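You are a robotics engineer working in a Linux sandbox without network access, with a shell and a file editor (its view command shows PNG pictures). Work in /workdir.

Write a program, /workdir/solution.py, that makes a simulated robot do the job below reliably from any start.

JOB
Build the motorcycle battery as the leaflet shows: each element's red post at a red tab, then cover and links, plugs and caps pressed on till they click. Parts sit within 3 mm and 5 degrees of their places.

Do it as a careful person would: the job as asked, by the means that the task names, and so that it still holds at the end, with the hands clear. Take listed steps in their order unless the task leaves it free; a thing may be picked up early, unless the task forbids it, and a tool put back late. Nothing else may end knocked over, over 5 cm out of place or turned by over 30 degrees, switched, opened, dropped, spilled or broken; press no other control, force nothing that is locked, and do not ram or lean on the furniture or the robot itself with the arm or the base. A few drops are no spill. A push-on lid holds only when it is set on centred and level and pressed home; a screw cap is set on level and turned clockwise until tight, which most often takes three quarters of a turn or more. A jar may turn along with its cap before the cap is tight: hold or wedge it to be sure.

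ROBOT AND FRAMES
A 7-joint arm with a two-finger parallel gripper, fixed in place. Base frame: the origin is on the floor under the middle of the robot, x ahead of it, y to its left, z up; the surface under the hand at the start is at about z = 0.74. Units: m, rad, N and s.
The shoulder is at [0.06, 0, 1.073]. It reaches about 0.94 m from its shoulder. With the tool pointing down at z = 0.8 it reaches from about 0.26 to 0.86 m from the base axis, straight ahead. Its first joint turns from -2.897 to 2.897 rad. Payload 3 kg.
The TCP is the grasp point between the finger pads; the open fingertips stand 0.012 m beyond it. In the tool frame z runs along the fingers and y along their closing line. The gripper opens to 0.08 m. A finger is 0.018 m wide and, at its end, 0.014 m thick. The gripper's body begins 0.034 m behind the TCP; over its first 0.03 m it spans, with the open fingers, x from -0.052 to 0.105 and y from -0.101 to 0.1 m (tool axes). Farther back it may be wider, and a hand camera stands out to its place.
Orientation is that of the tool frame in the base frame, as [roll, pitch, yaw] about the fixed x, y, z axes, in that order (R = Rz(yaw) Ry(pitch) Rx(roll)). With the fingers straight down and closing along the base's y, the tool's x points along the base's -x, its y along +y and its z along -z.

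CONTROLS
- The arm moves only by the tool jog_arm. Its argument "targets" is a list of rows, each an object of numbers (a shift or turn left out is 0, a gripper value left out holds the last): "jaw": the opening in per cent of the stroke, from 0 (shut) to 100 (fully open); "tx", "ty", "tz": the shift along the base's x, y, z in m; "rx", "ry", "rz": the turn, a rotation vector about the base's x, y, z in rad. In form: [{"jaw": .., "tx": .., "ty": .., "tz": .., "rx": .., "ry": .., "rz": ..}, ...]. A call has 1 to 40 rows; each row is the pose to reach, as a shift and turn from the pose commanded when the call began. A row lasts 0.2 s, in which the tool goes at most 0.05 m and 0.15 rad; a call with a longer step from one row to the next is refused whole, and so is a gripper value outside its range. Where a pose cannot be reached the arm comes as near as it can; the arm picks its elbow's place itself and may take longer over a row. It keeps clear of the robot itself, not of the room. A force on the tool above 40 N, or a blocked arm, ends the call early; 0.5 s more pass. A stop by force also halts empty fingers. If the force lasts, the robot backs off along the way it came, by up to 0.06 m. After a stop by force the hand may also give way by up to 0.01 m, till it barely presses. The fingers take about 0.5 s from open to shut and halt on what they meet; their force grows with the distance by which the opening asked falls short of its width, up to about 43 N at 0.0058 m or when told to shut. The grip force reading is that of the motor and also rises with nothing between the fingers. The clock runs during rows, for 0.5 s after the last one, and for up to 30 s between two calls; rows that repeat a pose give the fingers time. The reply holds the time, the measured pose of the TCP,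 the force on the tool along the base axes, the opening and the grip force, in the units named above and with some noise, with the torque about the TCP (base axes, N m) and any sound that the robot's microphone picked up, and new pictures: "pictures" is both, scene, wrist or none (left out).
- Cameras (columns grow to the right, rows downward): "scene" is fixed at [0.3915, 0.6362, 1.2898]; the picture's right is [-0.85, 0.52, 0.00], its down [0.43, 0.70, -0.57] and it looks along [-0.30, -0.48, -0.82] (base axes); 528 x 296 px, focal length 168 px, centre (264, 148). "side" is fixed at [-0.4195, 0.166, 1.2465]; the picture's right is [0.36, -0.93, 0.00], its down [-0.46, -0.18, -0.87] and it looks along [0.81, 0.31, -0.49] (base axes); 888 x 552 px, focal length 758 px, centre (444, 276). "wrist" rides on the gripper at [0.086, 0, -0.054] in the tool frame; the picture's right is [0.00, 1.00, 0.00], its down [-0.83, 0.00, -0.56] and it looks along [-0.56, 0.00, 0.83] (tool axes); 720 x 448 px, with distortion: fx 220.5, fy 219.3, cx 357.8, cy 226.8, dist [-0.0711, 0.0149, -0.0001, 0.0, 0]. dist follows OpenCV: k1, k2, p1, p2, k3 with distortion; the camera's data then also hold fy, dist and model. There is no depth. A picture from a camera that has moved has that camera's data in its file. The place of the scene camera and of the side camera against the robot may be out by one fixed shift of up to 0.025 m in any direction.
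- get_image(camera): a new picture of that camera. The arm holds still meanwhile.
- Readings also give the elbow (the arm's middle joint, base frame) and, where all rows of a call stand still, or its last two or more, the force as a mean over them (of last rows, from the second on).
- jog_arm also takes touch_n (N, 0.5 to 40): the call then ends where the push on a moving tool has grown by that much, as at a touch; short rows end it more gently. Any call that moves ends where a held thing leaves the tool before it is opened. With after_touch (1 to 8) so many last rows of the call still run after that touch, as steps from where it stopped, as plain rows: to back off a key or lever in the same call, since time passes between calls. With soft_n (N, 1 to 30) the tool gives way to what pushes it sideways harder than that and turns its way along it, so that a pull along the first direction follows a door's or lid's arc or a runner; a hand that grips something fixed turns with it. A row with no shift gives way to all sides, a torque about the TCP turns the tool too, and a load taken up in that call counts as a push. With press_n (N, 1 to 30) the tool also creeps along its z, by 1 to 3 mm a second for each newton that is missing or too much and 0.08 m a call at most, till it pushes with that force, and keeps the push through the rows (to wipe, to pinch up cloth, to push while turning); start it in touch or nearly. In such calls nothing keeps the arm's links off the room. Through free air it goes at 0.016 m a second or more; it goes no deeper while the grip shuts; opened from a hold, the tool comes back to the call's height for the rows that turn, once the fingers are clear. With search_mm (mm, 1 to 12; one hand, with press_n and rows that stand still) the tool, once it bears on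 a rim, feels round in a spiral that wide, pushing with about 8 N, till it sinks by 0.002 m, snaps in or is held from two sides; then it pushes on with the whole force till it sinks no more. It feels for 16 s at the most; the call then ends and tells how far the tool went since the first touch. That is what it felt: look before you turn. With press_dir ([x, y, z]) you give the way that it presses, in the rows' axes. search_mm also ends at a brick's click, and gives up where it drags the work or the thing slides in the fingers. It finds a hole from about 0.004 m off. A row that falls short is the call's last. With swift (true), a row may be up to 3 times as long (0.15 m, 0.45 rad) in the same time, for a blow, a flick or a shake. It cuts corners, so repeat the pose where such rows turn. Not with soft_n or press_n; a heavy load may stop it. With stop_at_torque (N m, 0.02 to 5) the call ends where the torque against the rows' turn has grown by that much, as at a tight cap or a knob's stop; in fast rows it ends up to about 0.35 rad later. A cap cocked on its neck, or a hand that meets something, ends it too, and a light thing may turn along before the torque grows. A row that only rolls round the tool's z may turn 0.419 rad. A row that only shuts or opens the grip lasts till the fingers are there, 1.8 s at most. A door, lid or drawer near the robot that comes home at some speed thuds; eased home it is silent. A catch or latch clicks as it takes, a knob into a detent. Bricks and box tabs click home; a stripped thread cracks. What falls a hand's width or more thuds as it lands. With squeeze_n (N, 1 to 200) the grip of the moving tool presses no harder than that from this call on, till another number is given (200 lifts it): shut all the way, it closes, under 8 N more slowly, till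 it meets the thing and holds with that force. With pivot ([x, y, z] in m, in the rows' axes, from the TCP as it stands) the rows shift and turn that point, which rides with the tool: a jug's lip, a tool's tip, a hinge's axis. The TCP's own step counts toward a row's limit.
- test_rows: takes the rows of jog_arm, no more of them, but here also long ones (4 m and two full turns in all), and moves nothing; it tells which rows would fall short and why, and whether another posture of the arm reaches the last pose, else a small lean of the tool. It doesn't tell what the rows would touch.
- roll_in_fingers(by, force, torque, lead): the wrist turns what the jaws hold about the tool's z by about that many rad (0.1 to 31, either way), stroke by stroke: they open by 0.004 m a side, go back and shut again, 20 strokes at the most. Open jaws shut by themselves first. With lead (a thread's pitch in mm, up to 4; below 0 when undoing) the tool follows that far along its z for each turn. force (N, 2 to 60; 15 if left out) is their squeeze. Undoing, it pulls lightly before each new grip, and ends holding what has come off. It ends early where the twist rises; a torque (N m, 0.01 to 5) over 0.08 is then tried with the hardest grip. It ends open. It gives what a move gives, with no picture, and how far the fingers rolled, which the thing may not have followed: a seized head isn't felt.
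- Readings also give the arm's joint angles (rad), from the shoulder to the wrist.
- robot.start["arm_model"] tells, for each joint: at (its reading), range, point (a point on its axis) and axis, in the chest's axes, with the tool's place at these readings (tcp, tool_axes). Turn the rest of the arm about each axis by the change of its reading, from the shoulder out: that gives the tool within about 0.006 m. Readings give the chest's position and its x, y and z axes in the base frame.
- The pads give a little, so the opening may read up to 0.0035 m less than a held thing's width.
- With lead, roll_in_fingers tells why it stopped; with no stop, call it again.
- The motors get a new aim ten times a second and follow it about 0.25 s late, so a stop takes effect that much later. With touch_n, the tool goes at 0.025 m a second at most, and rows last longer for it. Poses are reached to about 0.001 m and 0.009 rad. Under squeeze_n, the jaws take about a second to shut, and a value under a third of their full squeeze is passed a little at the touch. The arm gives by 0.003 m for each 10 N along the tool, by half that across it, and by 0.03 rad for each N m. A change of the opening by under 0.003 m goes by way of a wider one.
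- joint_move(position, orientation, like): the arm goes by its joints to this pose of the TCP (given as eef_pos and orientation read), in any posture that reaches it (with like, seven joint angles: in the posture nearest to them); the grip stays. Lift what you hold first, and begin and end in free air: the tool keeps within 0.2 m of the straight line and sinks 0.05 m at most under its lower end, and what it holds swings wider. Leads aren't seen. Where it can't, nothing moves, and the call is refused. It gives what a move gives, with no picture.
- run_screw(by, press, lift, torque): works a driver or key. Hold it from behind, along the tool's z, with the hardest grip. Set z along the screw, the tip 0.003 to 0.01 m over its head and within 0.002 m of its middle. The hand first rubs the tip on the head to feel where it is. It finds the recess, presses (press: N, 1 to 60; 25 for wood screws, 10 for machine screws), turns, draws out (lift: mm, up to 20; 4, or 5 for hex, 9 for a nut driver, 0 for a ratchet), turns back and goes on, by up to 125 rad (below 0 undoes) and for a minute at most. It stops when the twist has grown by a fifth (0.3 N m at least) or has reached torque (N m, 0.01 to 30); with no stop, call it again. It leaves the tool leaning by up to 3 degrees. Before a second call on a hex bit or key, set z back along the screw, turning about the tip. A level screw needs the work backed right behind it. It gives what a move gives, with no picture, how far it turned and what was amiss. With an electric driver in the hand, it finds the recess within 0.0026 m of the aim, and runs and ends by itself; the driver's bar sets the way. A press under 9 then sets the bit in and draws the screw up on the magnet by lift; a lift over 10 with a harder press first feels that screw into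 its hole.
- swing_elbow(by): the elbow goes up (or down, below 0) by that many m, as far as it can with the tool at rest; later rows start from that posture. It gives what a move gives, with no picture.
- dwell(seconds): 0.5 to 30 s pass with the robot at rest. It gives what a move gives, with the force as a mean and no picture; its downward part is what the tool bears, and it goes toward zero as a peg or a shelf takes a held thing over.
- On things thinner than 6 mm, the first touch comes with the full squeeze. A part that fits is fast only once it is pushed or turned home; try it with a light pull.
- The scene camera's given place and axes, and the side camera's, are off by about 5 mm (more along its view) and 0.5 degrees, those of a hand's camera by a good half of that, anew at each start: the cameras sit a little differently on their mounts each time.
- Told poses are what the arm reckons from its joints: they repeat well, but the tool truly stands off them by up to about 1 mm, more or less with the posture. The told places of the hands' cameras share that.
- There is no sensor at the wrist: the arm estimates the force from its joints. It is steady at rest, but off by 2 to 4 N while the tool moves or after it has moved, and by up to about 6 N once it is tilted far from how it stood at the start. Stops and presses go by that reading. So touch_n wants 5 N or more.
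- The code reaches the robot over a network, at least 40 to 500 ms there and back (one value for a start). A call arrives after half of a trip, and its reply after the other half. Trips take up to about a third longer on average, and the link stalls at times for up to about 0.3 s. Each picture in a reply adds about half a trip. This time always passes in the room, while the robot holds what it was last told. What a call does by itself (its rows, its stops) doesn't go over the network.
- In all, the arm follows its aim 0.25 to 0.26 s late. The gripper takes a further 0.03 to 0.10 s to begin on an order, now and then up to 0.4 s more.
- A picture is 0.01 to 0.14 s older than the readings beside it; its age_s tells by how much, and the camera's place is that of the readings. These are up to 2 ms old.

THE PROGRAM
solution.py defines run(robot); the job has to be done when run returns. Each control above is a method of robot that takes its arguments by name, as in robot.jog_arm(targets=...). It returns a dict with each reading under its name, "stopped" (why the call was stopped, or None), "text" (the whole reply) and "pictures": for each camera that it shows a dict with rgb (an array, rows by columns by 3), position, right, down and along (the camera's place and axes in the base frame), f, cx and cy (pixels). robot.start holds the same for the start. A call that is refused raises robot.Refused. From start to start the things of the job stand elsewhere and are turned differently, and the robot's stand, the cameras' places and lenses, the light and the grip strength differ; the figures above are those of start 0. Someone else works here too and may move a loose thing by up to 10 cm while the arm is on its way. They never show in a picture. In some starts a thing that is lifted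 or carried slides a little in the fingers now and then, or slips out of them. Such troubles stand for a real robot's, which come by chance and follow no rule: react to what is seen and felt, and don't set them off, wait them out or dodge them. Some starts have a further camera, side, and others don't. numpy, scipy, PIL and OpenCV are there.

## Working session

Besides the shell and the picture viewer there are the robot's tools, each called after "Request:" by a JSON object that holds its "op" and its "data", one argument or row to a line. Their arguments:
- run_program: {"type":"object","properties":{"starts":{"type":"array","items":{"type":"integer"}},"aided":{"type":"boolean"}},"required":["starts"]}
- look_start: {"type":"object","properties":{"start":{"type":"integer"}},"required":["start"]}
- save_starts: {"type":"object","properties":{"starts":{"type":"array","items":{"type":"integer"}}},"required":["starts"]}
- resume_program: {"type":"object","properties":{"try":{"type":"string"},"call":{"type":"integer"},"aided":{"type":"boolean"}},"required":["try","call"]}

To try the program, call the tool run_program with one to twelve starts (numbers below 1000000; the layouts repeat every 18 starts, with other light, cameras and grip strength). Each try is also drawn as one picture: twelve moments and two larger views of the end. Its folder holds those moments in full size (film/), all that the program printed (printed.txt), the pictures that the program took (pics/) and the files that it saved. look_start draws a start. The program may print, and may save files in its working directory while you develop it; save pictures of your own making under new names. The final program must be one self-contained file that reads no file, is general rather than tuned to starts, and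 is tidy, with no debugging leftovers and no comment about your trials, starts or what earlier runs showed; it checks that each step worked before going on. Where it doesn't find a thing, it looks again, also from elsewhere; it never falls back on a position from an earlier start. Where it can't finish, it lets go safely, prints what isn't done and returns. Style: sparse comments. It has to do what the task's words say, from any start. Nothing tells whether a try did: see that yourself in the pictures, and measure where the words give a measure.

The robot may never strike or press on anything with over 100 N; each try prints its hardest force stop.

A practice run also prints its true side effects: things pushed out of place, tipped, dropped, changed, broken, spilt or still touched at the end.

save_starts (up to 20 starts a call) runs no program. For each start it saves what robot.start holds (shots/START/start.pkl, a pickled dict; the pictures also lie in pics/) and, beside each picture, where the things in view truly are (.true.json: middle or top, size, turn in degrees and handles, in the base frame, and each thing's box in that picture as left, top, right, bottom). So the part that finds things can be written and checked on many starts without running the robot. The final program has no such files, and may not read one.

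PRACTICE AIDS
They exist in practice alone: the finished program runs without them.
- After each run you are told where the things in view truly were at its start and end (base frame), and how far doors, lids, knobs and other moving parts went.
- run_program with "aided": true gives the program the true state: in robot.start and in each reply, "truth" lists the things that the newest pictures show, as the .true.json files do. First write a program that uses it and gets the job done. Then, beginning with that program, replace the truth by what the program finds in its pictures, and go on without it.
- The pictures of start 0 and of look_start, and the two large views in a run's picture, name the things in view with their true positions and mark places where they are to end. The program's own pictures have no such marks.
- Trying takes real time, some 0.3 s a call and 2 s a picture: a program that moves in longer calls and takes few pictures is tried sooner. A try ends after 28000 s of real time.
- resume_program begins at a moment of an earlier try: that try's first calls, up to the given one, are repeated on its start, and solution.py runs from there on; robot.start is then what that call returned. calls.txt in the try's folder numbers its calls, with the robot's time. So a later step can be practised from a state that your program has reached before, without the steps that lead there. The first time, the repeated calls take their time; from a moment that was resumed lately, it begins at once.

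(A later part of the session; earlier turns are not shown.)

```bash
cd /workdir && cat src/c_vision.py src/e_arm.py
```

```text
# ---------------------------------------------------------------- pictures

NOMINAL_MOUNT = shift(86, 0, -54.7) @ turn("y", -34.2) @ turn("z", 90)
TABLE_COLOUR = np.array([195, 182, 150], np.float32)
EDGE_NOISE, BLEED = 0.7, 0.4


class View:
    """A picture from the hand's camera, with the tool's pose and opening when it was taken."""

    def __init__(self, picture, tool, width, mount, gain):
        self.rgb = picture["rgb"] * np.asarray(gain, np.float32)
        self.focal = np.array([picture["f"], picture.get("fy", picture["f"])])
        self.centre = np.array([picture["cx"], picture["cy"]]) - 0.5
        self.dist = np.asarray(picture.get("dist", np.zeros(5)), float)
        self.size = np.array(self.rgb.shape[1::-1])
        self.tool, self.hand = tool, hand_shape(round(width / MM))
        self.camera = tool @ mount
        self.masks = {}

    @property
    def eye(self):
        return self.camera[:3, 3]

    def mounted(self, mount):
        view = copy.copy(self)
        view.camera = self.tool @ mount
        return view

    def bend(self, xy):
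        k1, k2, p1, p2, k3 = self.dist
        x, y = xy[..., 0], xy[..., 1]
        r2 = np.minimum(x * x + y * y, 9.0)
        radial = 1 + r2 * (k1 + r2 * (k2 + r2 * k3))
        return np.stack([x * radial + 2 * p1 * x * y + p2 * (r2 + 2 * x * x),
                         y * radial + p1 * (r2 + 2 * y * y) + 2 * p2 * x * y], -1)

    def project(self, points):
        q = (points - self.eye) @ self.camera[:3, :3]
        return self.bend(q[..., :2] / np.maximum(q[..., 2:], 1e-3)) * self.focal + self.centre

    def unbend(self, pixels):
        bent = (np.asarray(pixels, float) - self.centre) / self.focal
        xy = bent.copy()
        for _ in range(10):
            xy += bent - self.bend(xy)
        return xy

    def on_level(self, pixels, z):
        """Where the sight lines of the pixels reach a height."""
        xy = self.unbend(pixels)
        rays = np.concatenate([xy, np.ones_like(xy[..., :1])], -1) @ self.camera[:3, :3].T
        return self.eye + rays * (z - self.eye[2]) / np.minimum(rays[..., 2:], -1e-3)

    def inside(self, pixels, border=3):
        return np.all((pixels >= border) & (pixels <= self.size - 1 - border), -1)

    def sample(self, pixels):
        pixels = np.asarray(pixels, np.float32)
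        return cv2.remap(self.rgb, pixels[..., 0], pixels[..., 1], cv2.INTER_CUBIC, borderMode=cv2.BORDER_REPLICATE)

    def hidden(self, points, blockers, margin=0.7 * MM):
        hidden = ~self.inside(self.project(points))
        for shape, T in [(self.hand, self.tool), *blockers]:
            back = inverse(T)
            hidden |= shape.hides(carry(back, self.eye), carry(back, points), margin)
        return hidden

    def coloured(self, cue):
        r, g, b = np.moveaxis(cv2.GaussianBlur(self.rgb, (0, 0), 0.7), -1, 0)
        total = r + g + b + 30
        if cue == "red":
            return (r - g) / total > 0.17
        if cue == "blue":
            return (b - r) / total > 0.12
        if cue == "yellow":
            return ((g - b) / total > 0.15) & (g > 0.6 * r)
        if cue in ("lead", "bright grey"):
            tint = cv2.GaussianBlur((b - r) / total, (0, 0), 1)
            return (tint > (-0.008 if cue == "lead" else -0.04)) & (tint < 0.06) & (total > 270) & (total < 750)
        return ((b - r > -0.048 * total) | (total < 240) & (b - r > -0.07 * total)) & (b - r < 0.1 * total)

    def blobs(self, cue, least=5, but=()):
        """The middles of the patches of a colour, but for where certain bodies are."""
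        mask = self.coloured(cue).astype(np.uint8)
        if but:
            pixels = np.argwhere(mask)
            mask[tuple(pixels.T)] = ~self.hidden(self.on_level(pixels[:, ::-1], TABLE), but, 4 * MM)
        _, _, stats, middles = cv2.connectedComponentsWithStats(mask)
        return middles[1:][stats[1:, cv2.CC_STAT_AREA] >= least]

    def silhouette(self, shape, T, border=3, bores=True):
        """A small image of the shape, 1 inside and -1 in a band around it, and the pixel of its first corner."""
        pixels = [self.project(carry(T, corners)) for corners in shape.corners]
        low = np.floor(np.vstack(pixels).min(0)).astype(int) - border
        size = np.minimum(np.ceil(np.vstack(pixels).max(0)).astype(int) + border + 1 - low, 300)

        def drawn(polygons):
            fine = np.zeros(3 * size[::-1], np.uint8)
            for corners in polygons:
                cv2.fillConvexPoly(fine, cv2.convexHull(np.round(3 * (corners - low) + 1).astype(np.int32)), 1)
            return fine[1::3, 1::3].astype(np.float32)

        inner, holes = drawn(pixels), drawn(self.project(carry(T, rim)) for rim in shape.bores if bores)
        return inner * (2 - holes) - cv2.dilate(inner, np.ones((2 * border - 1,) * 2, np.uint8)), low


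def edge_maps(view, cue, known):
    """For each of eight directions, how clear an edge the view shows close to a colour, but for on known bodies."""
    level = np.log(view.rgb + 25)
    dx, dy = (cv2.Sobel(level, cv2.CV_32F, *order) / 8 for order in ((1, 0), (0, 1)))
    doubled = np.mean((dx + 1j * dy) ** 2, -1)
    slope = np.sqrt(np.abs(doubled))
    clear = (slope / np.maximum(cv2.dilate(slope, np.ones((3, 3))), 0.05)) ** 2
    clear *= cv2.dilate(cv2.erode(view.coloured(cue).astype(np.uint8), np.ones((3, 3))), np.ones((9, 9)))
    for shape, T in known:
        template, low = view.silhouette(shape, T, 2, bores=False)
        clear *= window(np.abs(template), -low, view.size) == 0
    return np.array([clear * np.cos(np.angle(doubled) / 2 - k * np.pi / 8) ** 8 for k in range(8)], np.float32)


def edge_score(view, maps, shape, spot, turns, offsets, blur):
    """How well a shape's edges meet those of the maps, for each of its turns and the offsets (mm) from a spot."""
    maps = np.sqrt(np.array([cv2.GaussianBlur(image, (0, 0), blur) for image in maps]) * blur + 0.02)
    maps -= 0.7 * maps.mean(0) + 0.3 * maps.min()
    points, along, face, other = (rows[::4] for rows in (shape.points - shape.middle, shape.along, shape.face, shape.other))
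    to_pixels = np.swapaxes(turns, 1, 2) @ (view.project(spot + np.eye(3) * MM) - view.project(spot))
    sight = unit(view.eye - spot) @ turns
    front, second, tangent = sight @ face.T, sight @ other.T, along @ to_pixels
    weight = np.where(front * second > 0, 0.6 * (np.sum(face * other, 1) < 0.7), 1) * (np.maximum(front, second) > 0.1)
    weight = weight * np.linalg.norm(tangent, axis=-1)
    weight = (weight / np.sqrt(weight.sum(1, keepdims=True) + 1e-6)).astype(np.float32)
    direction = np.round(np.arctan2(tangent[..., 0], -tangent[..., 1]) * 8 / np.pi).astype(int) % 8
    cells = direction * maps[0].size + np.round(points / MM @ to_pixels).astype(int) @ [1, view.size[0]]
    middles = np.round(view.project(spot + offsets * MM)).astype(int) @ [1, view.size[0]]
    return sum(maps.take(cells[:, i, None] + middles, mode="clip") * weight[:, i, None] for i in range(len(points)))


def window(image, low, size):
    """A part of an image, with zeros beyond its border."""
    return cv2.warpAffine(image, np.float32([[1, 0, -low[0]], [0, 1, -low[1]]]), (int(size[0]), int(size[1])),
                          flags=cv2.INTER_NEAREST)


def likeness(mask, template):
    """How well a silhouette fits at each place of a mask (1 coloured, -1 not, 0 out of sight); 1 is a perfect fit."""
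    inner = np.maximum(template, 0)
    filled = cv2.matchTemplate(mask, inner, cv2.TM_CCORR)
    spilled = cv2.matchTemplate(np.maximum(mask, 0), inner - template, cv2.TM_CCORR)
    return (filled - spilled) / max(inner.sum(), 1)


def cue_level(cue, rgb):
    """How much of the cue a colour has, in steps of about one clear edge."""
    r, g, b = np.moveaxis(np.maximum(rgb, 0), -1, 0)
    total = r + g + b + 30
    if cue in ("light", "dark", "either"):
        return np.log(total) * (-10 if cue == "dark" else 10)
    if cue == "grey":
        return -25 * np.abs((b - r) / total - 0.04)
    if cue == "olive":
        return 35 * (r - b) / total - 2 * np.log(total)
    return {"red": 12 * (r - g), "blue": 12 * (b - r), "yellow": 18 * (g - b)}[cue] / (total + 250)


def visible_edges(view, shape, T, blockers):
    """The edge points that the view should show: their indices, the ways into the shape, and their cues."""
    eye = carry(inverse(T), view.eye)
    sight = unit(eye - shape.points)
    front, second = np.sum(shape.face * sight, 1), np.sum(shape.other * sight, 1)
    marks = ~shape.other.any(1)
    contour = np.where(marks, front > 0.2, front * second < 0)
    crease = shape.crease & (front > 0.15) & (second > 0.15)
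    index = np.flatnonzero(contour | crease)
    index = index[~shape.hides(eye, shape.points[index])]
    index = index[~view.hidden(carry(T, shape.points[index]), blockers)]
    inward = np.where((front[index] > 0)[:, None], np.cross(shape.face[index], shape.along[index]),
                      np.cross(shape.along[index], shape.other[index]))
    # A contour that has more of the same colour right behind it doesn't show.
    outward = unit(np.cross(shape.along[index], sight[index]))
    outward *= -np.sign(np.sum(outward * inward, 1))[:, None]
    beyond = eye + 3 * (shape.points[index] + 0.8 * MM * outward - eye)
    keep = np.ones(len(index), bool)
    for cue in set(shape.cues[index]):
        same = (shape.cues[index] == cue) & ~marks[index] & ~crease[index]
        keep[same] = ~shape.hides(eye, beyond[same], 0, cue)
    return index[keep], inward[keep], np.where(crease[index], "light", shape.cues[index])[keep]


def find_edges(view, shape, T, blockers, reach):
    """Edge points of the shape, the pixels where the view shows them, their outward normals there, how clear they
    are, and how much lighter their inner side is."""
    index, inward, cues = visible_edges(view, shape, T, blockers)
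    points = shape.points[index]
    if not len(points):
        return points, np.zeros((0, 2)), np.zeros((0, 2)), np.zeros(0), np.zeros(0)
    pixels = view.project(carry(T, points))
    tangent = unit(view.project(carry(T, points + 1e-4 * shape.along[index])) - pixels)
    normal = tangent[:, ::-1] * [1, -1]
    normal *= -np.sign(np.sum(normal * (view.project(carry(T, points + 1e-4 * inward)) - pixels), 1))[:, None]
    steps = np.arange(-reach - 2, reach + 2.01, 0.5)
    line = pixels[:, None] + steps[:, None] * normal[:, None]
    profile = sum(view.sample(line + k * tangent[:, None]) for k in (-0.8, 0, 0.8)) / 3
    slope = np.linalg.norm(profile[:, 2:] - profile[:, :-2], axis=2)
    contrast = np.zeros((len(points), len(steps) - 8))
    for cue in set(cues):
        level = cue_level(cue, profile[cues == cue])
        wide, narrow = level[:, 1:-7] - level[:, 7:-1], 2.5 * (level[:, 3:-5] - level[:, 5:-3])
        sign = np.sign(wide) if cue == "either" else 1
        contrast[cues == cue] = np.minimum(sign * wide, sign * narrow)
    before, here, after = slope[:, 2:-4], slope[:, 3:-3], slope[:, 4:-2]
    strength = np.clip(contrast, 0, 1) * np.clip(here / 10, 0, 1) * ((here >= before) & (here > after))
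    merit = strength * (1 + 0.15 * np.log1p(np.maximum(contrast, 0))) * np.exp(-0.5 * (steps[4:-4] / reach) ** 2)
    best = np.arange(len(points)), merit.argmax(1)
    fine = 0.25 * (after - before)[best] / np.maximum((2 * here - before - after)[best], 1e-6)
    offset = steps[4:-4][best[1]] + np.clip(fine, -0.3, 0.3)
    light = cue_level("light", profile)
    return (points, pixels + offset[:, None] * normal, normal, strength[best],
            np.tanh((light[:, :-8] - light[:, 8:])[best] / 10))


def adjust(scene, count, reaches):
    """Fit count unknowns, each thought to be within about 1 of 0, to the edges in pictures.

    scene(x) lists (view, shape, pose, blockers). Gives x, the share of edge points that were met, and their number.
    One more unknown tells how far light areas bleed into dark ones.
    """
    count += 1
    x = np.zeros(count)
    for reach in reaches:
        found = [find_edges(*item, reach) for item in scene(x[:-1])]
        strength, lighter = (np.concatenate([edges[i] for edges in found]) for i in (3, 4))

        def misses(y):
            return BLEED * y[-1] * lighter + np.concatenate(
                [np.sum((view.project(carry(T, points)) - pixels) * normal, 1)
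                 for (view, _, T, _), (points, pixels, normal, _, _) in zip(scene(y[:-1]), found)])

        miss = misses(x)
        slopes = np.array([misses(x + step) - miss for step in 0.01 * np.eye(count)]).T / 0.01
        for scale in (0.7, 0.4, 0.25, 0.25):
            weight = strength / (1 + (miss / (scale * reach)) ** 2) ** 2 / EDGE_NOISE ** 2
            step = -np.linalg.solve(slopes.T @ (slopes * weight[:, None]) + np.eye(count),
                                    slopes.T @ (weight * miss) + x)
            x, miss = x + step, miss + slopes @ step
    return x[:-1], np.sum(np.minimum(1, 2 * strength) * (np.abs(miss) < 0.8)) / max(len(miss), 1), len(miss)


def in_si(spread):
    return np.r_[np.array(spread[:3]) * MM, np.radians(spread[3:])]


def fit(views, shape, T, spread, blockers=(), reaches=(4, 2.5, 1.5), pivot=None):
    """Fit a pose that may be off by the spread (mm, degrees) along and about the pivot's axes."""
    pivot = pose(carry(T, shape.middle)) if pivot is None else pivot
    ways, local = np.diag(in_si(spread))[np.nonzero(spread)], inverse(pivot) @ T

    def moved(x):
        return pivot @ pose(*np.split(x @ ways, 2)) @ local

    x, support, count = adjust(lambda x: [(view, shape, moved(x), blockers) for view in views], len(ways), reaches)
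    return moved(x), support, count


def sweep(views, shape, poses, blockers, offset=4 * MM):
    """The one among many poses at which the shape is most clearly lighter than what is around its marks."""
    light = np.flatnonzero(shape.cues == "light")
    light = light[::max(1, len(light) // 30)]
    inward = np.cross(shape.face[light], shape.along[light])
    probes = np.vstack([shape.points[light] + offset * inward, shape.points[light] - offset * inward])
    score = np.zeros(len(poses))
    for view in views:
        level = np.where(table_in_sight(view, blockers, 20) > 0, cue_level("light", view.rgb), np.nan)
        level = np.pad(level, 1, constant_values=np.nan)
        for part in np.array_split(np.arange(len(poses)), 1 + len(poses) // 5000):
            pixels = np.clip(view.project(carry(poses[part], probes)) + 1.5, 0, view.size + 1).astype(int)
            inner, outer = np.split(level[pixels[..., 1], pixels[..., 0]], 2, axis=1)
            score[part] += np.nansum(np.clip(inner - outer, -1, 1), 1)
    return poses[score.argmax()]


def table_in_sight(view, blockers, height, within=None):
    """A mask of the pixels whose sight lines come down to a height (mm) over the table unhindered."""
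    columns, rows = (np.arange(1.5, size, 4) for size in view.size)
    points = view.on_level(grid(rows, columns)[:, ::-1], TABLE + height * MM)
    free = np.ones(len(points), bool) if within is None else within(points)
    free[free] = ~view.hidden(points[free], blockers, 2.5 * MM)
    free = free.reshape(len(rows), len(columns)).astype(np.float32)
    return cv2.resize(free, tuple(view.size), interpolation=cv2.INTER_NEAREST)


# ---------------------------------------------------------------- the arm

SHOULDER = np.array([0.06, 0.0, 1.073])
MIDDLE_ROLL = 45


def tool_pose(reply):
    return pose(reply["eef_pos"], Rotation.from_euler("xyz", reply["orientation"]).as_rotvec())


def attitude(T):
    """A tool pose as position, lean and heading; the heading lies within the range of the last joint."""
    lean = unit(np.cross(-UP, T[:3, 2])) * np.arccos(np.clip(-T[2, 2], -1, 1))
    middle = bearing(T[:3, 3] - SHOULDER) + MIDDLE_ROLL
    heading = (bearing((pose(rotvec=-lean) @ T)[:3, 0]) - middle) % 360 - 180 + middle
    return np.r_[T[:3, 3], lean, np.radians(heading)]


def between(A, B, stride=40 * MM, swing=0.13):
    """Tool poses from A (left out) to B, with a short first and last step."""
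    a, b = attitude(A), attitude(B)
    length = max(np.linalg.norm(b[:3] - a[:3]) / stride, (np.linalg.norm(b[3:6] - a[3:6]) + abs(b[6] - a[6])) / swing)
    steps = np.r_[0.5, np.ones(max(0, int(np.ceil(length)) - 1)), 0.5] if length > 0.5 else np.ones(1)
    ways = a + np.outer(np.cumsum(steps) / steps.sum(), b - a)
    return [pose(way[:3], way[3:6]) @ pointing(np.degrees(way[6])) for way in ways]


class Arm:
    def __init__(self, robot):
        self.robot, self.clicked = robot, 0
        self.note(robot.start)

    def note(self, reply):
        self.reply, self.pose, self.width = reply, tool_pose(reply), reply["width"]
        self.clicked += self.heard("snap") - self.heard("pop")

    def rows(self, poses):
        rows, turned = [], np.zeros(3)
        for T in poses:
            short = rotvec(T @ inverse(self.pose))
            turned = min(short, short - 2 * np.pi * unit(short), key=lambda way: np.linalg.norm(way - turned))
            move = np.r_[T[:3, 3] - self.pose[:3, 3], turned]
            rows.append(dict(zip(("tx", "ty", "tz", "rx", "ry", "rz"), move.tolist())))
        return rows

    def send(self, poses, opening=None, **options):
        jaw = {} if opening is None else {"jaw": float(np.clip(100 * opening / WIDE_OPEN, 0, 100))}
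        try:
            self.note(self.robot.jog_arm(targets=[{**row, **jaw} for row in self.rows(poses)], **options))
        except self.robot.Refused as refusal:
            raise Trouble(f"a move was refused: {refusal}") from refusal

    def move(self, *goals, stride=40 * MM, opening=None, look=False):
        """Go through free air by way of the goals, resting a moment at each."""
        for _ in range(25):
            start = self.pose
            legs = [between(A, B, stride) + [B] for A, B in zip((start, *goals), goals)]
            poses = list(itertools.takewhile(lambda T: angle_between(start, T) < 160, itertools.chain(*legs)))[:40]
            ends = np.cumsum([len(leg) for leg in legs])
            self.send(poses, opening, **({"pictures": "wrist"} if look and len(poses) == ends[-1] else {}))
            if self.reply["stopped"]:
                raise Trouble(self.reply["stopped"])
            misses = [distance(T, self.pose) / MM + 2 * angle_between(T, self.pose) for T in poses]
            goals = goals[np.sum(ends <= (len(poses) if misses[-1] < 14 else np.argmin(misses))):]
            if not goals:
                return
            # At the end of a joint, the arm may get further with each call, as it shifts its elbow.
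            if distance(start, self.pose) < 2 * MM and angle_between(start, self.pose) < 2:
                break
        raise Trouble("the arm fell short")

    def settle(self, goal, opening=None):
        """Go straight across and then straight down to a pose close by, to within a fraction of a mm."""
        self.move(pose(UP * max(0, self.pose[2, 3] - goal[2, 3])) @ goal, goal, stride=20 * MM, opening=opening)
        for _ in range(2):
            if np.linalg.norm((self.pose - goal)[:2, 3]) > 0.6 * MM or angle_between(self.pose, goal) > 0.7:
                self.move(goal)

    def lower(self, depth, force, stride, up=UP):
        """Go down until a touch; tells whether there was one."""
        floor = self.pose[2, 3] - depth
        while self.pose[2, 3] > floor + stride:
            left = self.pose[2, 3] - floor
            drops = np.minimum(stride * np.arange(1, 1 + min(40, int(np.ceil(left / stride)))), left)
            self.send([pose(-up * drop) @ self.pose for drop in drops], touch_n=force)
            if self.reply["stopped"] or drops[-1] == left:
                break
        return bool(self.reply["stopped"])

    def grip(self, opening, **options):
        self.send([self.pose] * 3, opening, **options)

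    def raise_elbow(self):
        """Left to itself the elbow drifts aside, until joints come to their ends."""
        aside = np.cross(unit((self.pose[:3, 3] - SHOULDER) * [1, 1, 0]), self.reply["elbow"] - SHOULDER)[2]
        if abs(aside) > 0.09:
            try:
                self.note(self.robot.swing_elbow(by=0.2))
            except self.robot.Refused:
                pass

    def heard(self, sound):
        return str(self.reply.get("heard", "")).count(sound)

    def can_reach(self, *goals):
        poses, last = [], self.pose
        for goal in goals:
            poses, last = poses + between(last, goal, 0.2, 0.7), goal
        return "every row is in reach" in self.robot.test_rows(targets=self.rows(poses))["text"]
```

```bash
cd /workdir && cat src/d_world.py
```

```text
# ---------------------------------------------------------------- what stands where

SIGHT_RANGE = 0.4


@dataclass(eq=False)
class Thing:
    kind: Kind
    pose: np.ndarray
    views: list = field(default_factory=list)
    perched: bool = False  # a small part that doesn't lie flat on the table

    @property
    def body(self):
        return self.kind.shape, self.pose

    @property
    def middle(self):
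        return carry(self.pose, self.kind.shape.middle)

    def overlaps(self, other):
        if np.linalg.norm(self.middle - other.middle) > self.kind.shape.radius + other.kind.shape.radius:
            return False
        return other.kind.shape.clearance(carry(inverse(other.pose) @ self.pose, self.kind.shape.points)).min() < -4 * MM


def find_case(view):
    """The bench frame, from the pattern of the red tabs on the case; None if the view doesn't show it."""
    tabs = TABS * MM @ [1, 1j]
    spots = view.on_level(view.blobs("red", 4), TABLE + (RIM - 4) * MM)[:, :2] @ [1, 1j]
    guesses = []
    for a, b in itertools.permutations(spots, 2):
        for first in (0, 2) if abs(abs(b - a) - 66 * MM) < 8 * MM else ():
            expected = a + (tabs - tabs[first]) * (b - a) / abs(b - a)
            nearest = spots[np.abs(expected[:, None] - spots).argmin(1)]
            met = np.abs(nearest - expected) < 14 * MM
            if met.sum() >= 4:
                along = np.sum((nearest[met] - nearest[met].mean()) * np.conj(tabs[met] - tabs[met].mean()))
                along /= abs(along)
                guesses.append((met.sum(), np.mean(nearest[met] - tabs[met] * along), along))
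    fits = []
    for _, middle, along in sorted(guesses, key=lambda guess: -guess[0])[:12]:
        along *= np.sign((middle * np.conj(along)).imag)
        guess = pose((middle.real, middle.imag, TABLE), UP * np.angle(along))
        bench, support, count = fit([view], CASE, guess, (8, 8, 3, 0, 0, 3), reaches=(6, 4, 2.5, 1.5))
        if support > 0.55 and count > 250:
            fits.append((support, pose(UP * (TABLE - bench[2, 3])) @ bench))
    return max(fits, key=lambda result: result[0], default=(0, None))[1]


def white_balance(view, bench):
    spots = carry(bench, grid(range(-150, 400, 10), range(-200, 100, 10), [0]) * MM)
    spots = spots[~view.hidden(spots, [(CASE, bench)])]
    return TABLE_COLOUR / np.median(view.sample(view.project(spots)[None])[0], 0)


def calibrate(views, bench):
    """The camera's true mount and the bench frame, from views of the empty case with the tool turned many ways."""
    mount_spread, bench_spread = in_si((3, 3, 3, 0.4, 0.4, 0.4)), in_si((8, 8, 0, 0, 0, 2))

    def solved(x):
        return nudge(NOMINAL_MOUNT, x[:6] * mount_spread), nudge(bench, x[6:] * bench_spread)

    def scene(x):
        mount, frame = solved(x)
        return [(view.mounted(mount), CASE, frame, []) for view in views]

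    x, support, _ = adjust(scene, 12, (12, 9, 6, 4, 3, 2, 1.5, 1.5))
    return (*solved(x), support)


def element_probes():
    """Points on and by an element with their normals, and how much it counts if they look red or bluish."""
    red = np.vstack([grid([-9, 9], [-POST - 5, -POST + 5], [88]), grid([0], [-POST], [96, 102, 108])])
    groups = [(red, 0 * UP, (2, 0)), (red * [1, -1, 1], 0 * UP, (-1, 1)),
              (grid([0], (-POST - 15, -POST + 15, POST - 15, POST + 15), (100, 110)), 0 * UP, (-1, 0)),
              (grid([0], [-42, -12, 0, 12, 42], [82]), UP, (-0.5, 1)), (grid([0], range(-40, 41, 20), [0]), -UP, (-0.5, 1))]
    for side in (-1, 1):
        frame = np.vstack([grid([side * 10], (-46.5, 46.5), range(4, 80, 12)),
                           grid([side * 10], (-40, -13, 0, 13, 40), (-0.5, 80.5))])
        inside = np.vstack([grid([side * 11.5], (-36, 36), (10, 30, 50, 70)), grid([side * 11.5], (-12, 12), (10, 40, 70))])
        groups += [(grid([0], [side * 46], range(10, 80, 15)), (0, side, 0), (-0.5, 1)),
                   (frame, (side, 0, 0), (0, 1)), (inside, (side, 0, 0), (-1, -2))]
    return [np.vstack([np.broadcast_to(group[i], (len(group[0]), len(group[i]) if i else 3)) for group in groups])
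            for i in range(3)]


def evolve(x, score, spreads):
    """A few good ones, bred from the best of many guesses; score(x, coarseness) rates them."""
    random = np.random.default_rng(0)
    x = x[np.argsort(-score(x, 1.15))[:40]]
    for coarseness in np.geomspace(1, 0.15, 8):
        tries = x[:, None] + coarseness * random.normal(size=(len(x), 60, 6)) * spreads
        scores = score(tries.reshape(-1, 6), coarseness).reshape(len(x), -1)
        x = np.take_along_axis(tries, np.argsort(-scores)[:, :6, None], 1).mean(1)
        x = x[np.argsort(-scores.max(1))[:max(6, len(x) * 3 // 4)]]
    return x


def leaning(x):
    """Poses at the origin that are spun by x[:, 2] and then leant by the rotation vectors x[:, :2]."""
    poses = np.tile(np.eye(4), (len(x), 1, 1))
    poses[:, :3, :3] = (Rotation.from_rotvec(x[:, :3] * [1, 1, 0]) * Rotation.from_rotvec(x[:, :3] * UP)).as_matrix()
    return poses


def fallen_guesses(view, pixel, levels):
    """Poses of an element, in any attitude and resting on one of the levels (mm), whose red post is at a pixel."""
    points, normals, shown = element_probes()
    r, g, b = np.moveaxis(cv2.GaussianBlur(view.rgb, (0, 0), 0.8), -1, 0)
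    blue = (b - r) / (r + g + b + 30)
    bluish = np.maximum(cv2.morphologyEx(blue, cv2.MORPH_TOPHAT, np.ones((9, 9))) / 0.02 - 0.4, blue / 0.02 + 2)
    maps = np.clip(np.dstack([view.coloured("red"), bluish]), 0, 1).astype(np.float32)
    maps[..., 1] *= 1 - cv2.dilate(maps[..., 0], np.ones((3, 3)))
    strap = np.array([0, -POST, 95]) * MM
    extremes = np.vstack([ELEMENT.shape.corners[0], ELEMENT.shape.corners[4][24]]) - strap

    def placed(x):
        poses = leaning(x)
        height = np.maximum(x[:, 3], 0) * MM - carry(poses, extremes)[..., 2].min(1)
        poses[:, :3, 3] = view.on_level(pixel + x[:, 4:], TABLE + height[:, None]) - poses[:, :3, :3] @ strap
        return poses

    def score(x, coarseness):
        blur = 0.7 + 2 * coarseness
        poses, blurred = placed(x), cv2.GaussianBlur(cv2.dilate(maps, np.ones((1 + int(blur),) * 2)), (0, 0), blur)
        probes = carry(poses, points * MM)
        facing = np.sum(unit(view.eye - probes) * (normals @ np.swapaxes(poses[:, :3, :3], 1, 2)), -1)
        column, row = np.moveaxis(np.clip(view.project(probes) + 0.5, 0, view.size - 1).astype(int), -1, 0)
        return np.sum(np.sum(blurred[row, column] * shown, -1) * np.where(normals.any(1), np.clip(4 * facing, 0, 1), 1), 1)

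    x = grid(*[np.linspace(-1.8, 1.8, 17)] * 2, np.arange(24) * np.pi / 12, levels, [0], [0])
    return placed(evolve(x[np.linalg.norm(x[:, :2], axis=1) < 1.95], score, [0.12, 0.12, 0.12, 8, 4, 4]))


def fit_large(view, kind, guesses, blockers, reaches):
    """The best fit of an element or the cover from several guesses; a level pose is preferred if it fits as well."""
    def fitted(T):
        shape = FALLEN_ELEMENT if kind is ELEMENT and tilt_of(T) > 25 else kind.shape
        return fit([view], shape, T, (4, 4, 3, 3, 3, 4), blockers, reaches)

    def merit(result):
        return result[1] * min(result[2], 120)

    T, support, count = max(map(fitted, guesses), key=merit)
    if tilt_of(T) > 4 and 0.35 < support < 0.9:
        # The many straight edges of a fallen part can hold the fit a little off its true pose.
        fits = [fitted(pose(way * 3 * MM) @ T) for way in np.vstack([np.eye(3), -np.eye(3)])]
        T, support, count = max(fits + [(T, support, count)], key=merit)
    if tilt_of(T) < (50 if kind is ELEMENT else 4):
        levels = TABLE + np.array([0, 5] if kind is ELEMENT else [0]) * MM
        z, top = levels[np.abs(levels - T[2, 3]).argmin()], 0.8 * kind.shape.hull.max(0) * UP
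        z = T[2, 3] if T[2, 3] > z + 5 * MM and tilt_of(T) < 4 else z
        level = pose(view.on_level(view.project(carry(T, top)), z + top[2]) - top) @ turn("z", bearing(T[:3, 0]))
        upright = fit([view], kind.shape, level, (3, 3, 0, 0, 0, 2), blockers)
        if upright[1] > support - 0.1:
            return upright
    return T, support, count


class World:
    """The bench with its fixtures, the loose parts on it and the parts that are built in."""

    def __init__(self, bench, views):
        self.bench, self.case, self.cover = bench, bench, None
        self.loose, self.built, self.holes = [], [], []
        self.unmapped = 30 * MM  # the height that things not yet seen may reach
        self.upset = False  # whether parts may have fallen
        self.fixtures = [(CASE, bench), (NEST, bench), (NEXT_STATION, bench)]
        self.front_edge, self.tape = self.find_front_edge(views[0]), self.find_tape(views)
        self.find_fixture(views, LEAFLET, range(-300, 400, 12), range(120, 340, 4), np.arange(-30, 31, 1.5))
        strip = self.find_fixture(views, STRIP, range(-200, 400, 4), range(-220, -80, 3), (-3, 0, 3))
        if strip is not None:
            self.holes = [strip @ shift(x, 0, STRIP_TOP - 8.7) for x in STRIP_HOLES]

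    def find_front_edge(self, view):
        ys = np.arange(-400, -160, 2)
        pixels = view.project(carry(self.bench, grid(ys, np.arange(-100, 300, 10), [0])[:, [1, 0, 2]] * MM))
        pixels = pixels.reshape(len(ys), -1, 2)
        level = cue_level("yellow", view.sample(pixels)) - cue_level("yellow", TABLE_COLOUR)
        other = np.mean(view.inside(pixels) & (np.abs(level) > 0.3), 1) > 0.5
        return ys[other].max(initial=ys[0])

    def find_tape(self, views):
        """The x of the yellow line that runs across the bench."""
        xs, ys = np.arange(300, 540, 2), np.arange(-220, 100, 10)
        points = carry(self.bench, grid(xs, ys, [0]) * MM)
        yellow = np.zeros(len(points))
        for view in views:
            column, row = np.clip(view.project(points) + 0.5, 0, view.size - 1).astype(int).T
            yellow += view.coloured("yellow")[row, column] & ~view.hidden(points, self.fixtures[:2])
        yellow = np.convolve(yellow.reshape(len(xs), -1).sum(1), np.ones(7), "same")
        return xs[yellow.argmax()] if yellow.max() > 50 else np.inf

    def find_fixture(self, views, shape, xs, ys, yaws):
        poses = np.repeat([self.bench @ turn("z", yaw) for yaw in yaws], len(xs) * len(ys), 0)
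        poses[:, :3, 3] = np.tile(carry(self.bench, grid(xs, ys, [0]) * MM), (len(yaws), 1))
        guess = sweep(views, shape, poses, self.fixtures)
        T, support, _ = fit(views, shape, guess, (8, 8, 0, 0, 0, 2), self.fixtures, (6, 4, 2.5, 2))
        self.debug = getattr(self, "debug", []) + [(inverse(self.bench) @ T, support)]
        if support < 0.3:
            return None
        self.fixtures.append((shape, T))
        return T

    def bodies(self, but=()):
        return self.fixtures + [thing.body for thing in self.loose + self.built if thing not in but]

    def blockers(self, but=None):
        """All bodies but the small parts on the table."""
        things = self.built + [thing for thing in self.loose if thing.perched or not thing.kind.cue]
        return self.fixtures + [thing.body for thing in things if thing is not but]

    def over_case(self, point, margin=10):
        return CASE.clearance(carry(inverse(self.case), point[None]) * [1, 1, 0])[0] < margin * MM

    def of_kind(self, kind):
        return [thing for thing in self.loose if thing.kind is kind]

    def on_bench(self, points, beyond=0):
        x, y, _ = np.moveaxis(carry(inverse(self.bench), points) / MM, -1, 0)
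        return (x > -430 - beyond) & (x < 540) & (y > self.front_edge + 4 - beyond) & (y < 400)

    def observe(self, view, held=()):
        """Bring the loose parts up to date with what the view shows."""
        self.follow_large(view, list(held))
        for thing in [thing for thing in self.loose if thing.perched]:
            self.follow_perched(view, thing)
        for kind in SMALL_KINDS:
            self.follow_small(view, kind, self.blockers() + list(held))

    def follow_large(self, view, held):
        for thing in self.of_kind(ELEMENT) + self.of_kind(COVER):
            if np.linalg.norm(thing.middle - view.eye) < SIGHT_RANGE:
                # One picture tells little of how far off a fallen part is.
                ray = unit(thing.middle - thing.views[0].eye) * MM if thing.views and tilt_of(thing.pose) > 4 else 0 * UP
                guesses = [pose(ray * depth) @ thing.pose for depth in (range(-15, 20, 5) if ray.any() else [0])]
                T, support, count = fit_large(view, thing.kind, guesses, self.blockers(thing) + held, (4, 2.5, 1.5))
                if count > 100 and support > 0.6:
                    thing.pose, thing.views = T, [view]
                    self.note_pocket(thing)
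                elif count > 80 and support < 0.5:
                    self.loose.remove(thing)
        for kind, guesses, needed in self.large_guesses(view, held):
            T, support, count = fit_large(view, kind, guesses, self.blockers() + held, (8, 6, 4, 2.5, 1.5))
            new = Thing(kind, T, [view])
            known = [old for old in self.loose + self.built if old.kind is kind]
            if support > needed and count > 120 and all(np.linalg.norm(new.middle - old.middle) > 20 * MM for old in known):
                self.loose = [t for t in self.loose if kind.shape.clearance(carry(inverse(T), t.middle)) > 3 * MM] + [new]
                self.note_pocket(new)

    def note_pocket(self, thing):
        """An element that stands level, just above the table, shows where a pocket of the rack is."""
        T = thing.pose
        if thing.kind is ELEMENT and T[2, 2] > 0.9999 and abs(T[2, 3] - TABLE - 5 * MM) < MM:
            others = [(shape, P) for shape, P in self.fixtures if shape is not POCKET or distance(T, P) > 30 * MM]
            self.fixtures = others + [(POCKET, T)]

    def missing(self, kind):
        return kind.count > sum(thing.kind is kind for thing in self.loose + self.built)

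    def large_guesses(self, view, held):
        """Poses of the cover and of elements that would account for red and blue patches not yet explained."""
        def unexplained(pixels, height):
            spots = view.on_level(pixels, TABLE + height * MM)
            spots = spots[self.on_bench(spots, 50) & (np.linalg.norm(spots - view.eye, axis=1) < SIGHT_RANGE + 0.15)]
            return spots[~view.hidden(spots, self.blockers() + held, 5 * MM)]

        for height in (15, 35, RIM + 20) if self.upset else [15]:
            for red, blue in itertools.product(*(unexplained(view.blobs(cue, 20), height) for cue in ("red", "blue"))):
                if self.missing(COVER) and abs(np.linalg.norm(blue - red) - 165 * MM) < 10 * MM:
                    yield COVER, [pose((red + blue) / 2) @ turn("z", bearing(blue - red)) @ shift(0, POST, -15)], 0.55
        for pixel in view.blobs("red", 120)[:, None]:
            for strap in unexplained(pixel, 97) if self.missing(ELEMENT) else ():
                yaws = bearing(self.bench[:3, 0]) + np.arange(4) * 90
                yield ELEMENT, [pose(strap) @ turn("z", yaw) @ shift(0, POST, -92) for yaw in yaws], 0.65
        if not (self.upset and self.missing(ELEMENT)):
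            return
        red = [(RED_TABS, self.case)] + [(RED_POST, thing.pose) if thing.kind is ELEMENT else thing.body
                                         for thing in self.loose + self.built if thing.kind in (ELEMENT, COVER, RED_CAP)]
        for pixel in view.blobs("red", 40, but=red + held):
            levels = [10, 40] if len(unexplained(pixel[None], 40)) else []
            if any(self.over_case(view.on_level(pixel, TABLE + height * MM), 40) for height in (130, 170, 210)):
                levels += [RIM - 40, RIM + 5]
            if levels and self.missing(ELEMENT):
                yield ELEMENT, fallen_guesses(view, pixel, levels), 0.62

    def colour_mask(self, view, cue, blockers):
        """1 where the view shows the colour on the table, -1 where it doesn't, 0 where it can't tell."""
        height, beyond = (0, 0) if cue == "grey" else (STRIP_TOP + 3, 30)
        if height not in view.masks:
            view.masks[height] = table_in_sight(view, blockers, height, lambda points: self.on_bench(points, beyond) & (
                np.linalg.norm(points - view.eye, axis=1) < SIGHT_RANGE + 0.05))
        mask = np.where(view.coloured(cue), 1, -1).astype(np.float32) * view.masks[height]
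        if cue == "yellow":
            pixels = np.argwhere(mask > 0)
            x = carry(inverse(self.bench), view.on_level(pixels[:, ::-1], TABLE))[:, 0] / MM
            mask[tuple(pixels[np.abs(x - self.tape) < 11].T)] = 0
        if cue == "grey":
            mask[(mask < 0) & (cv2.dilate(view.coloured("yellow").astype(np.uint8), np.ones((5, 5))) > 0)] = -0.3
        return mask

    def follow_small(self, view, kind, blockers):
        mask = view.masks[kind.cue] = self.colour_mask(view, kind.cue, blockers)
        known, seen = [thing for thing in self.of_kind(kind) if not thing.perched], []
        left = mask.copy()
        patches = cv2.morphologyEx((mask > 0).astype(np.uint8), cv2.MORPH_CLOSE, np.ones((5, 5)))
        _, labels, stats, _ = cv2.connectedComponentsWithStats(patches)
        for label in np.flatnonzero(stats[:, cv2.CC_STAT_AREA] >= 50)[1:]:
            for _ in range(6):
                pixels = np.argwhere((labels == label) & (left > 0))[:, ::-1]
                thing = self.recognise(view, kind, left, pixels, blockers) if len(pixels) >= 50 else None
                if thing is None or any(np.linalg.norm(thing.middle - other.middle) < 15 * MM for other in seen):
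                    break
                seen.append(thing)
                template, low = view.silhouette(*thing.body, bores=False)
                left[window(np.abs(template), -low, view.size) > 0] = 0
        for thing in known:
            replaced = any(np.linalg.norm(thing.middle - new.middle) < 15 * MM for new in seen)
            if replaced or self.match(view, *thing.body, left) < -0.4:
                self.loose.remove(thing)
        self.loose = [old for old in self.loose
                      if old.perched or not old.kind.cue or not any(old.overlaps(new) for new in seen)] + seen

    def match(self, view, shape, T, mask):
        """From 1, where the view shows just this silhouette, through 0, where it can't tell, to -1."""
        if not view.inside(view.project(carry(T, shape.middle))):
            return 0.0
        template, low = view.silhouette(shape, T)
        return likeness(window(mask, low, template.shape[::-1]), template)[0, 0]

    def best_rest(self, view, kind, rests, mask, pixel, slack):
        """The rest pose and place, within slack pixels of one pixel, whose silhouette fits the mask best."""
        middle = kind.shape.middle
        height = TABLE + carry(rests[0], middle)[2]
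        spot = pose(np.r_[view.on_level(pixel, height)[:2], TABLE])
        best = -np.inf, None, None
        for rest in rests:
            template, low = view.silhouette(kind.shape, spot @ rest)
            scores = likeness(window(mask, low - slack, np.array(template.shape[::-1]) + 2 * slack), template)
            if scores.max() > best[0]:
                best = scores.max(), rest, pixel + np.unravel_index(scores.argmax(), scores.shape)[::-1] - slack
        score, rest, pixel = best
        return score, pose(np.r_[view.on_level(pixel, height)[:2], TABLE]) @ rest, pixel

    def recognise(self, view, kind, mask, pixels, blockers):
        """The part that accounts best for some of the pixels of a patch, if there is one."""
        own = np.minimum(mask, 0)
        own[pixels[:, 1], pixels[:, 0]] = 1
        slack = np.ptp(pixels, axis=0) // 2 + 2
        pixel = (pixels.min(0) + pixels.max(0)) / 2
        if slack.max() > 100:
            return None
        score, T, pixel = self.best_rest(view, kind, kind.rests[0][::2], own, pixel, slack)
        if score < 0.05 or np.linalg.norm(T[:3, 3] - view.eye) > SIGHT_RANGE:
            return None
        guesses = [self.best_rest(view, kind, rests, own, pixel, 6)[1] for rests in kind.rests]
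        if kind is PLUG:
            guesses += [hole for hole in self.holes if distance(hole, guesses[0]) < 15 * MM]
        nearby = [thing for thing in self.of_kind(kind) if not thing.perched and distance(thing.pose, T) < 35 * MM]
        earlier = list(dict.fromkeys(old for thing in nearby for old in thing.views))
        options = []
        for rank, guess in enumerate(guesses):
            yaw = 8 if rank == 2 or kind is LINK else 0
            T, support, _ = fit([view], kind.shape, guess, (2, 2, 0, 0, 0, yaw), blockers, (3, 2, 1.5))
            scores = [self.match(old, kind.shape, T, old.masks[kind.cue]) for old in earlier]
            score = self.match(view, kind.shape, T, view.masks[kind.cue])
            merit = score + 0.5 * support + (np.mean(np.maximum(scores, 0)) if scores else 0) + (0.1, 0, 0, 0.1)[rank]
            if score > 0.2 and support > 0.4 and score + support > 0.95:
                options.append((merit, T, [old for old, s in zip(earlier, scores) if s > 0.3], (rank, score, support)))
        if not options:
            return None
        _, T, views, dbg = max(options, key=lambda option: option[0])
        thing = Thing(kind, T, views[:2] + views[2:][-1:] + [view])
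        thing.debug = dbg, [(o[3][0], round(o[0], 2)) for o in options]
        return thing

    # ------------------------------------------------------------ small parts that have fallen onto something

    def clearance(self, points):
        gaps = [shape.clearance(carry(inverse(T), points)) for shape, T in self.bodies()]
        return np.min(gaps + [points[..., 2] - TABLE], 0)

    def strange_colour(self, view, kind):
        """Where the view shows a kind's colour and no known thing accounts for it."""
        known = [thing.body for thing in self.loose + self.built if thing.kind is kind]
        known += [(shape, T) for shape, T in self.fixtures if shape in (LEAFLET, NEXT_STATION)]
        if kind is RED_CAP:
            known += [(RED_TABS, self.case)]
        if kind in (RED_CAP, LINK):
            known += [(POST_TIP, thing.pose @ shift(y=POST if kind is LINK else -POST))
                      for thing in self.built if thing.kind is ELEMENT]
        if kind in (RED_CAP, BLUE_CAP):
            known += [(TERMINAL_MARK, self.cover.pose @ shift(CELLS[0 if kind is RED_CAP else -1]))]
        mask = view.coloured("bright grey" if kind is LINK else kind.cue)
        pixels = np.argwhere(mask)
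        points = view.on_level(pixels[:, ::-1], TABLE)
        on_cover = view.hidden(points, [self.cover.body], 2 * MM)
        explained = view.hidden(points, known, 1.2 * MM) | ~self.on_bench(points, 10) & ~on_cover
        if kind is PLUG:
            explained |= np.abs(carry(inverse(self.bench), points)[:, 0] / MM - self.tape) < 11
        if kind is LINK:
            neutral = [(shape, T) for shape, T in self.fixtures if shape in (NEST, STRIP)]
            on_case, on_neutral = (view.hidden(points, bodies, 2 * MM) for bodies in ([(CASE, self.case)], neutral))
            explained |= (on_cover | on_neutral) & ~view.coloured("lead")[tuple(pixels.T)] | on_case & ~on_cover
        mask[tuple(pixels[explained].T)] = False
        return mask

    def strange_spots(self, view, kind):
        """Where the view shows patches of a kind's colour that nothing known accounts for, the largest first."""
        patches = cv2.morphologyEx(self.strange_colour(view, kind).astype(np.uint8), cv2.MORPH_OPEN, np.ones((4, 4)))
        _, _, stats, middles = cv2.connectedComponentsWithStats(cv2.morphologyEx(patches, cv2.MORPH_CLOSE, np.ones((9, 9))))
        spots = []
        for area, pixel in zip(stats[1:, cv2.CC_STAT_AREA], middles[1:]):
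            ray = view.on_level(pixel, TABLE + np.arange(150, 0, -3)[:, None] * MM)
            spot = ray[np.argmax(self.clearance(ray) < 12 * MM)]
            reach = np.linalg.norm(spot - view.eye)
            area *= (reach / view.focal[0] / MM) ** 2
            if area > 120 and reach < SIGHT_RANGE and self.on_bench(spot, -5):
                spots.append((area, spot))
        return [spot for _, spot in sorted(spots, key=lambda patch: -patch[0])]

    def search_pose(self, kind, views, spot):
        """The pose, in any attitude, at which a part near a spot fits the edges in several views best."""
        shape = kind.anywhere[0]
        others = [thing.body for thing in self.loose + self.built if thing.kind.cue and np.linalg.norm(thing.middle - spot) < 0.1]
        maps = [edge_maps(view, kind.cue, others) for view in views]
        gaps = self.clearance(spot + grid(*[range(-60, 61, 3)] * 3) * MM).reshape(41, 41, 41) / MM

        def edges(x, offsets, blur):
            turns = leaning(x)[:, :3, :3]
            return sum(edge_score(view, images, shape, spot, turns, offsets, blur) for view, images in zip(views, maps))

        def score(x, coarseness):
            cells = (carry(leaning(x), kind.filling) / MM + x[:, None, 3:] + 60) / 3
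            sunk = np.minimum(map_coordinates(gaps, np.moveaxis(cells, -1, 0), order=1) + 1, 0).mean(1)
            return edges(x, x[:, None, 3:], 0.8 + 1.5 * coarseness)[:, 0] + 3 * sunk - np.sum((x[:, 3:] / 35) ** 2, 1)

        turns = grid(*[np.linspace(-3.1, 3.1, 23)] * 2, np.arange(11 if kind is LINK else 1) * np.pi / 11)
        turns, offsets = turns[np.linalg.norm(turns[:, :2], axis=1) < 3.15], grid(*[range(-24, 25, 4)] * 3)
        offsets = offsets[np.abs(self.clearance(spot + offsets * MM) - 11 * MM) < 7 * MM]
        scores = edges(turns, offsets[None], 2.1)
        x = np.r_[np.c_[turns, offsets[scores.argmax(1)]], np.c_[turns[scores.argmax(0)], offsets]]
        x = evolve(x, score, [0.15, 0.15, 0.15, 2, 2, 2])
        guesses = [pose(spot + offset * MM) @ T @ pose(-shape.middle) for T, offset in zip(leaning(x), x[:, 3:])]
        fits = [fit(views, shape, T, (2, 2, 2, 8, 8, 8), self.bodies(), (3, 2, 1.5)) for T in guesses]
        return max(fits, key=lambda result: result[1] * min(result[2], 200))

    def examine(self, kind, views, spot):
        """Take note of the part that several views show near a spot."""
        before = self.loose
        self.loose = [thing for thing in before if thing.kind is not kind or np.linalg.norm(thing.middle - spot) > 22 * MM]
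        T, support, count = self.search_pose(kind, views, spot)
        self.debug = support, count, 0
        if support < 0.6 or count < 60:
            self.loose = before
            return
        rests = [pose(np.r_[carry(T, kind.shape.middle)[:2], TABLE]) @ rest for group in kind.rests for rest in group]
        on_table = any(distance(rest, T) < 3 * MM and rest[:3, 2] @ T[:3, 2] > 0.985 for rest in rests)
        self.loose.append(Thing(kind, T, views, not on_table))

    def follow_perched(self, view, thing):
        shape, needed = thing.kind.anywhere
        T, support, count = fit([view], shape, thing.pose, (1, 1, 0.5, 2, 2, 2), self.blockers(thing))
        if count > 30 and support > needed:
            thing.pose, thing.views = T, [view]
        elif count > 50 and support < needed - 0.15 and np.linalg.norm(thing.middle - view.eye) < 0.25:
            self.loose.remove(thing)

    def doubtful_spots(self, kind, around):
        """Where parts near a place were seen toppled, or so close to other things that they may be lying on them."""
        things = [thing for thing in self.of_kind(kind) if np.linalg.norm((thing.middle - around)[:2]) < 70 * MM]
        return [thing.middle for thing in things if not thing.perched and (kind is LINK and tilt_of(thing.pose) > 10 or any(
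            shape.clearance(carry(inverse(T), thing.middle[None]))[0] < 25 * MM for shape, T in self.blockers()))]
```

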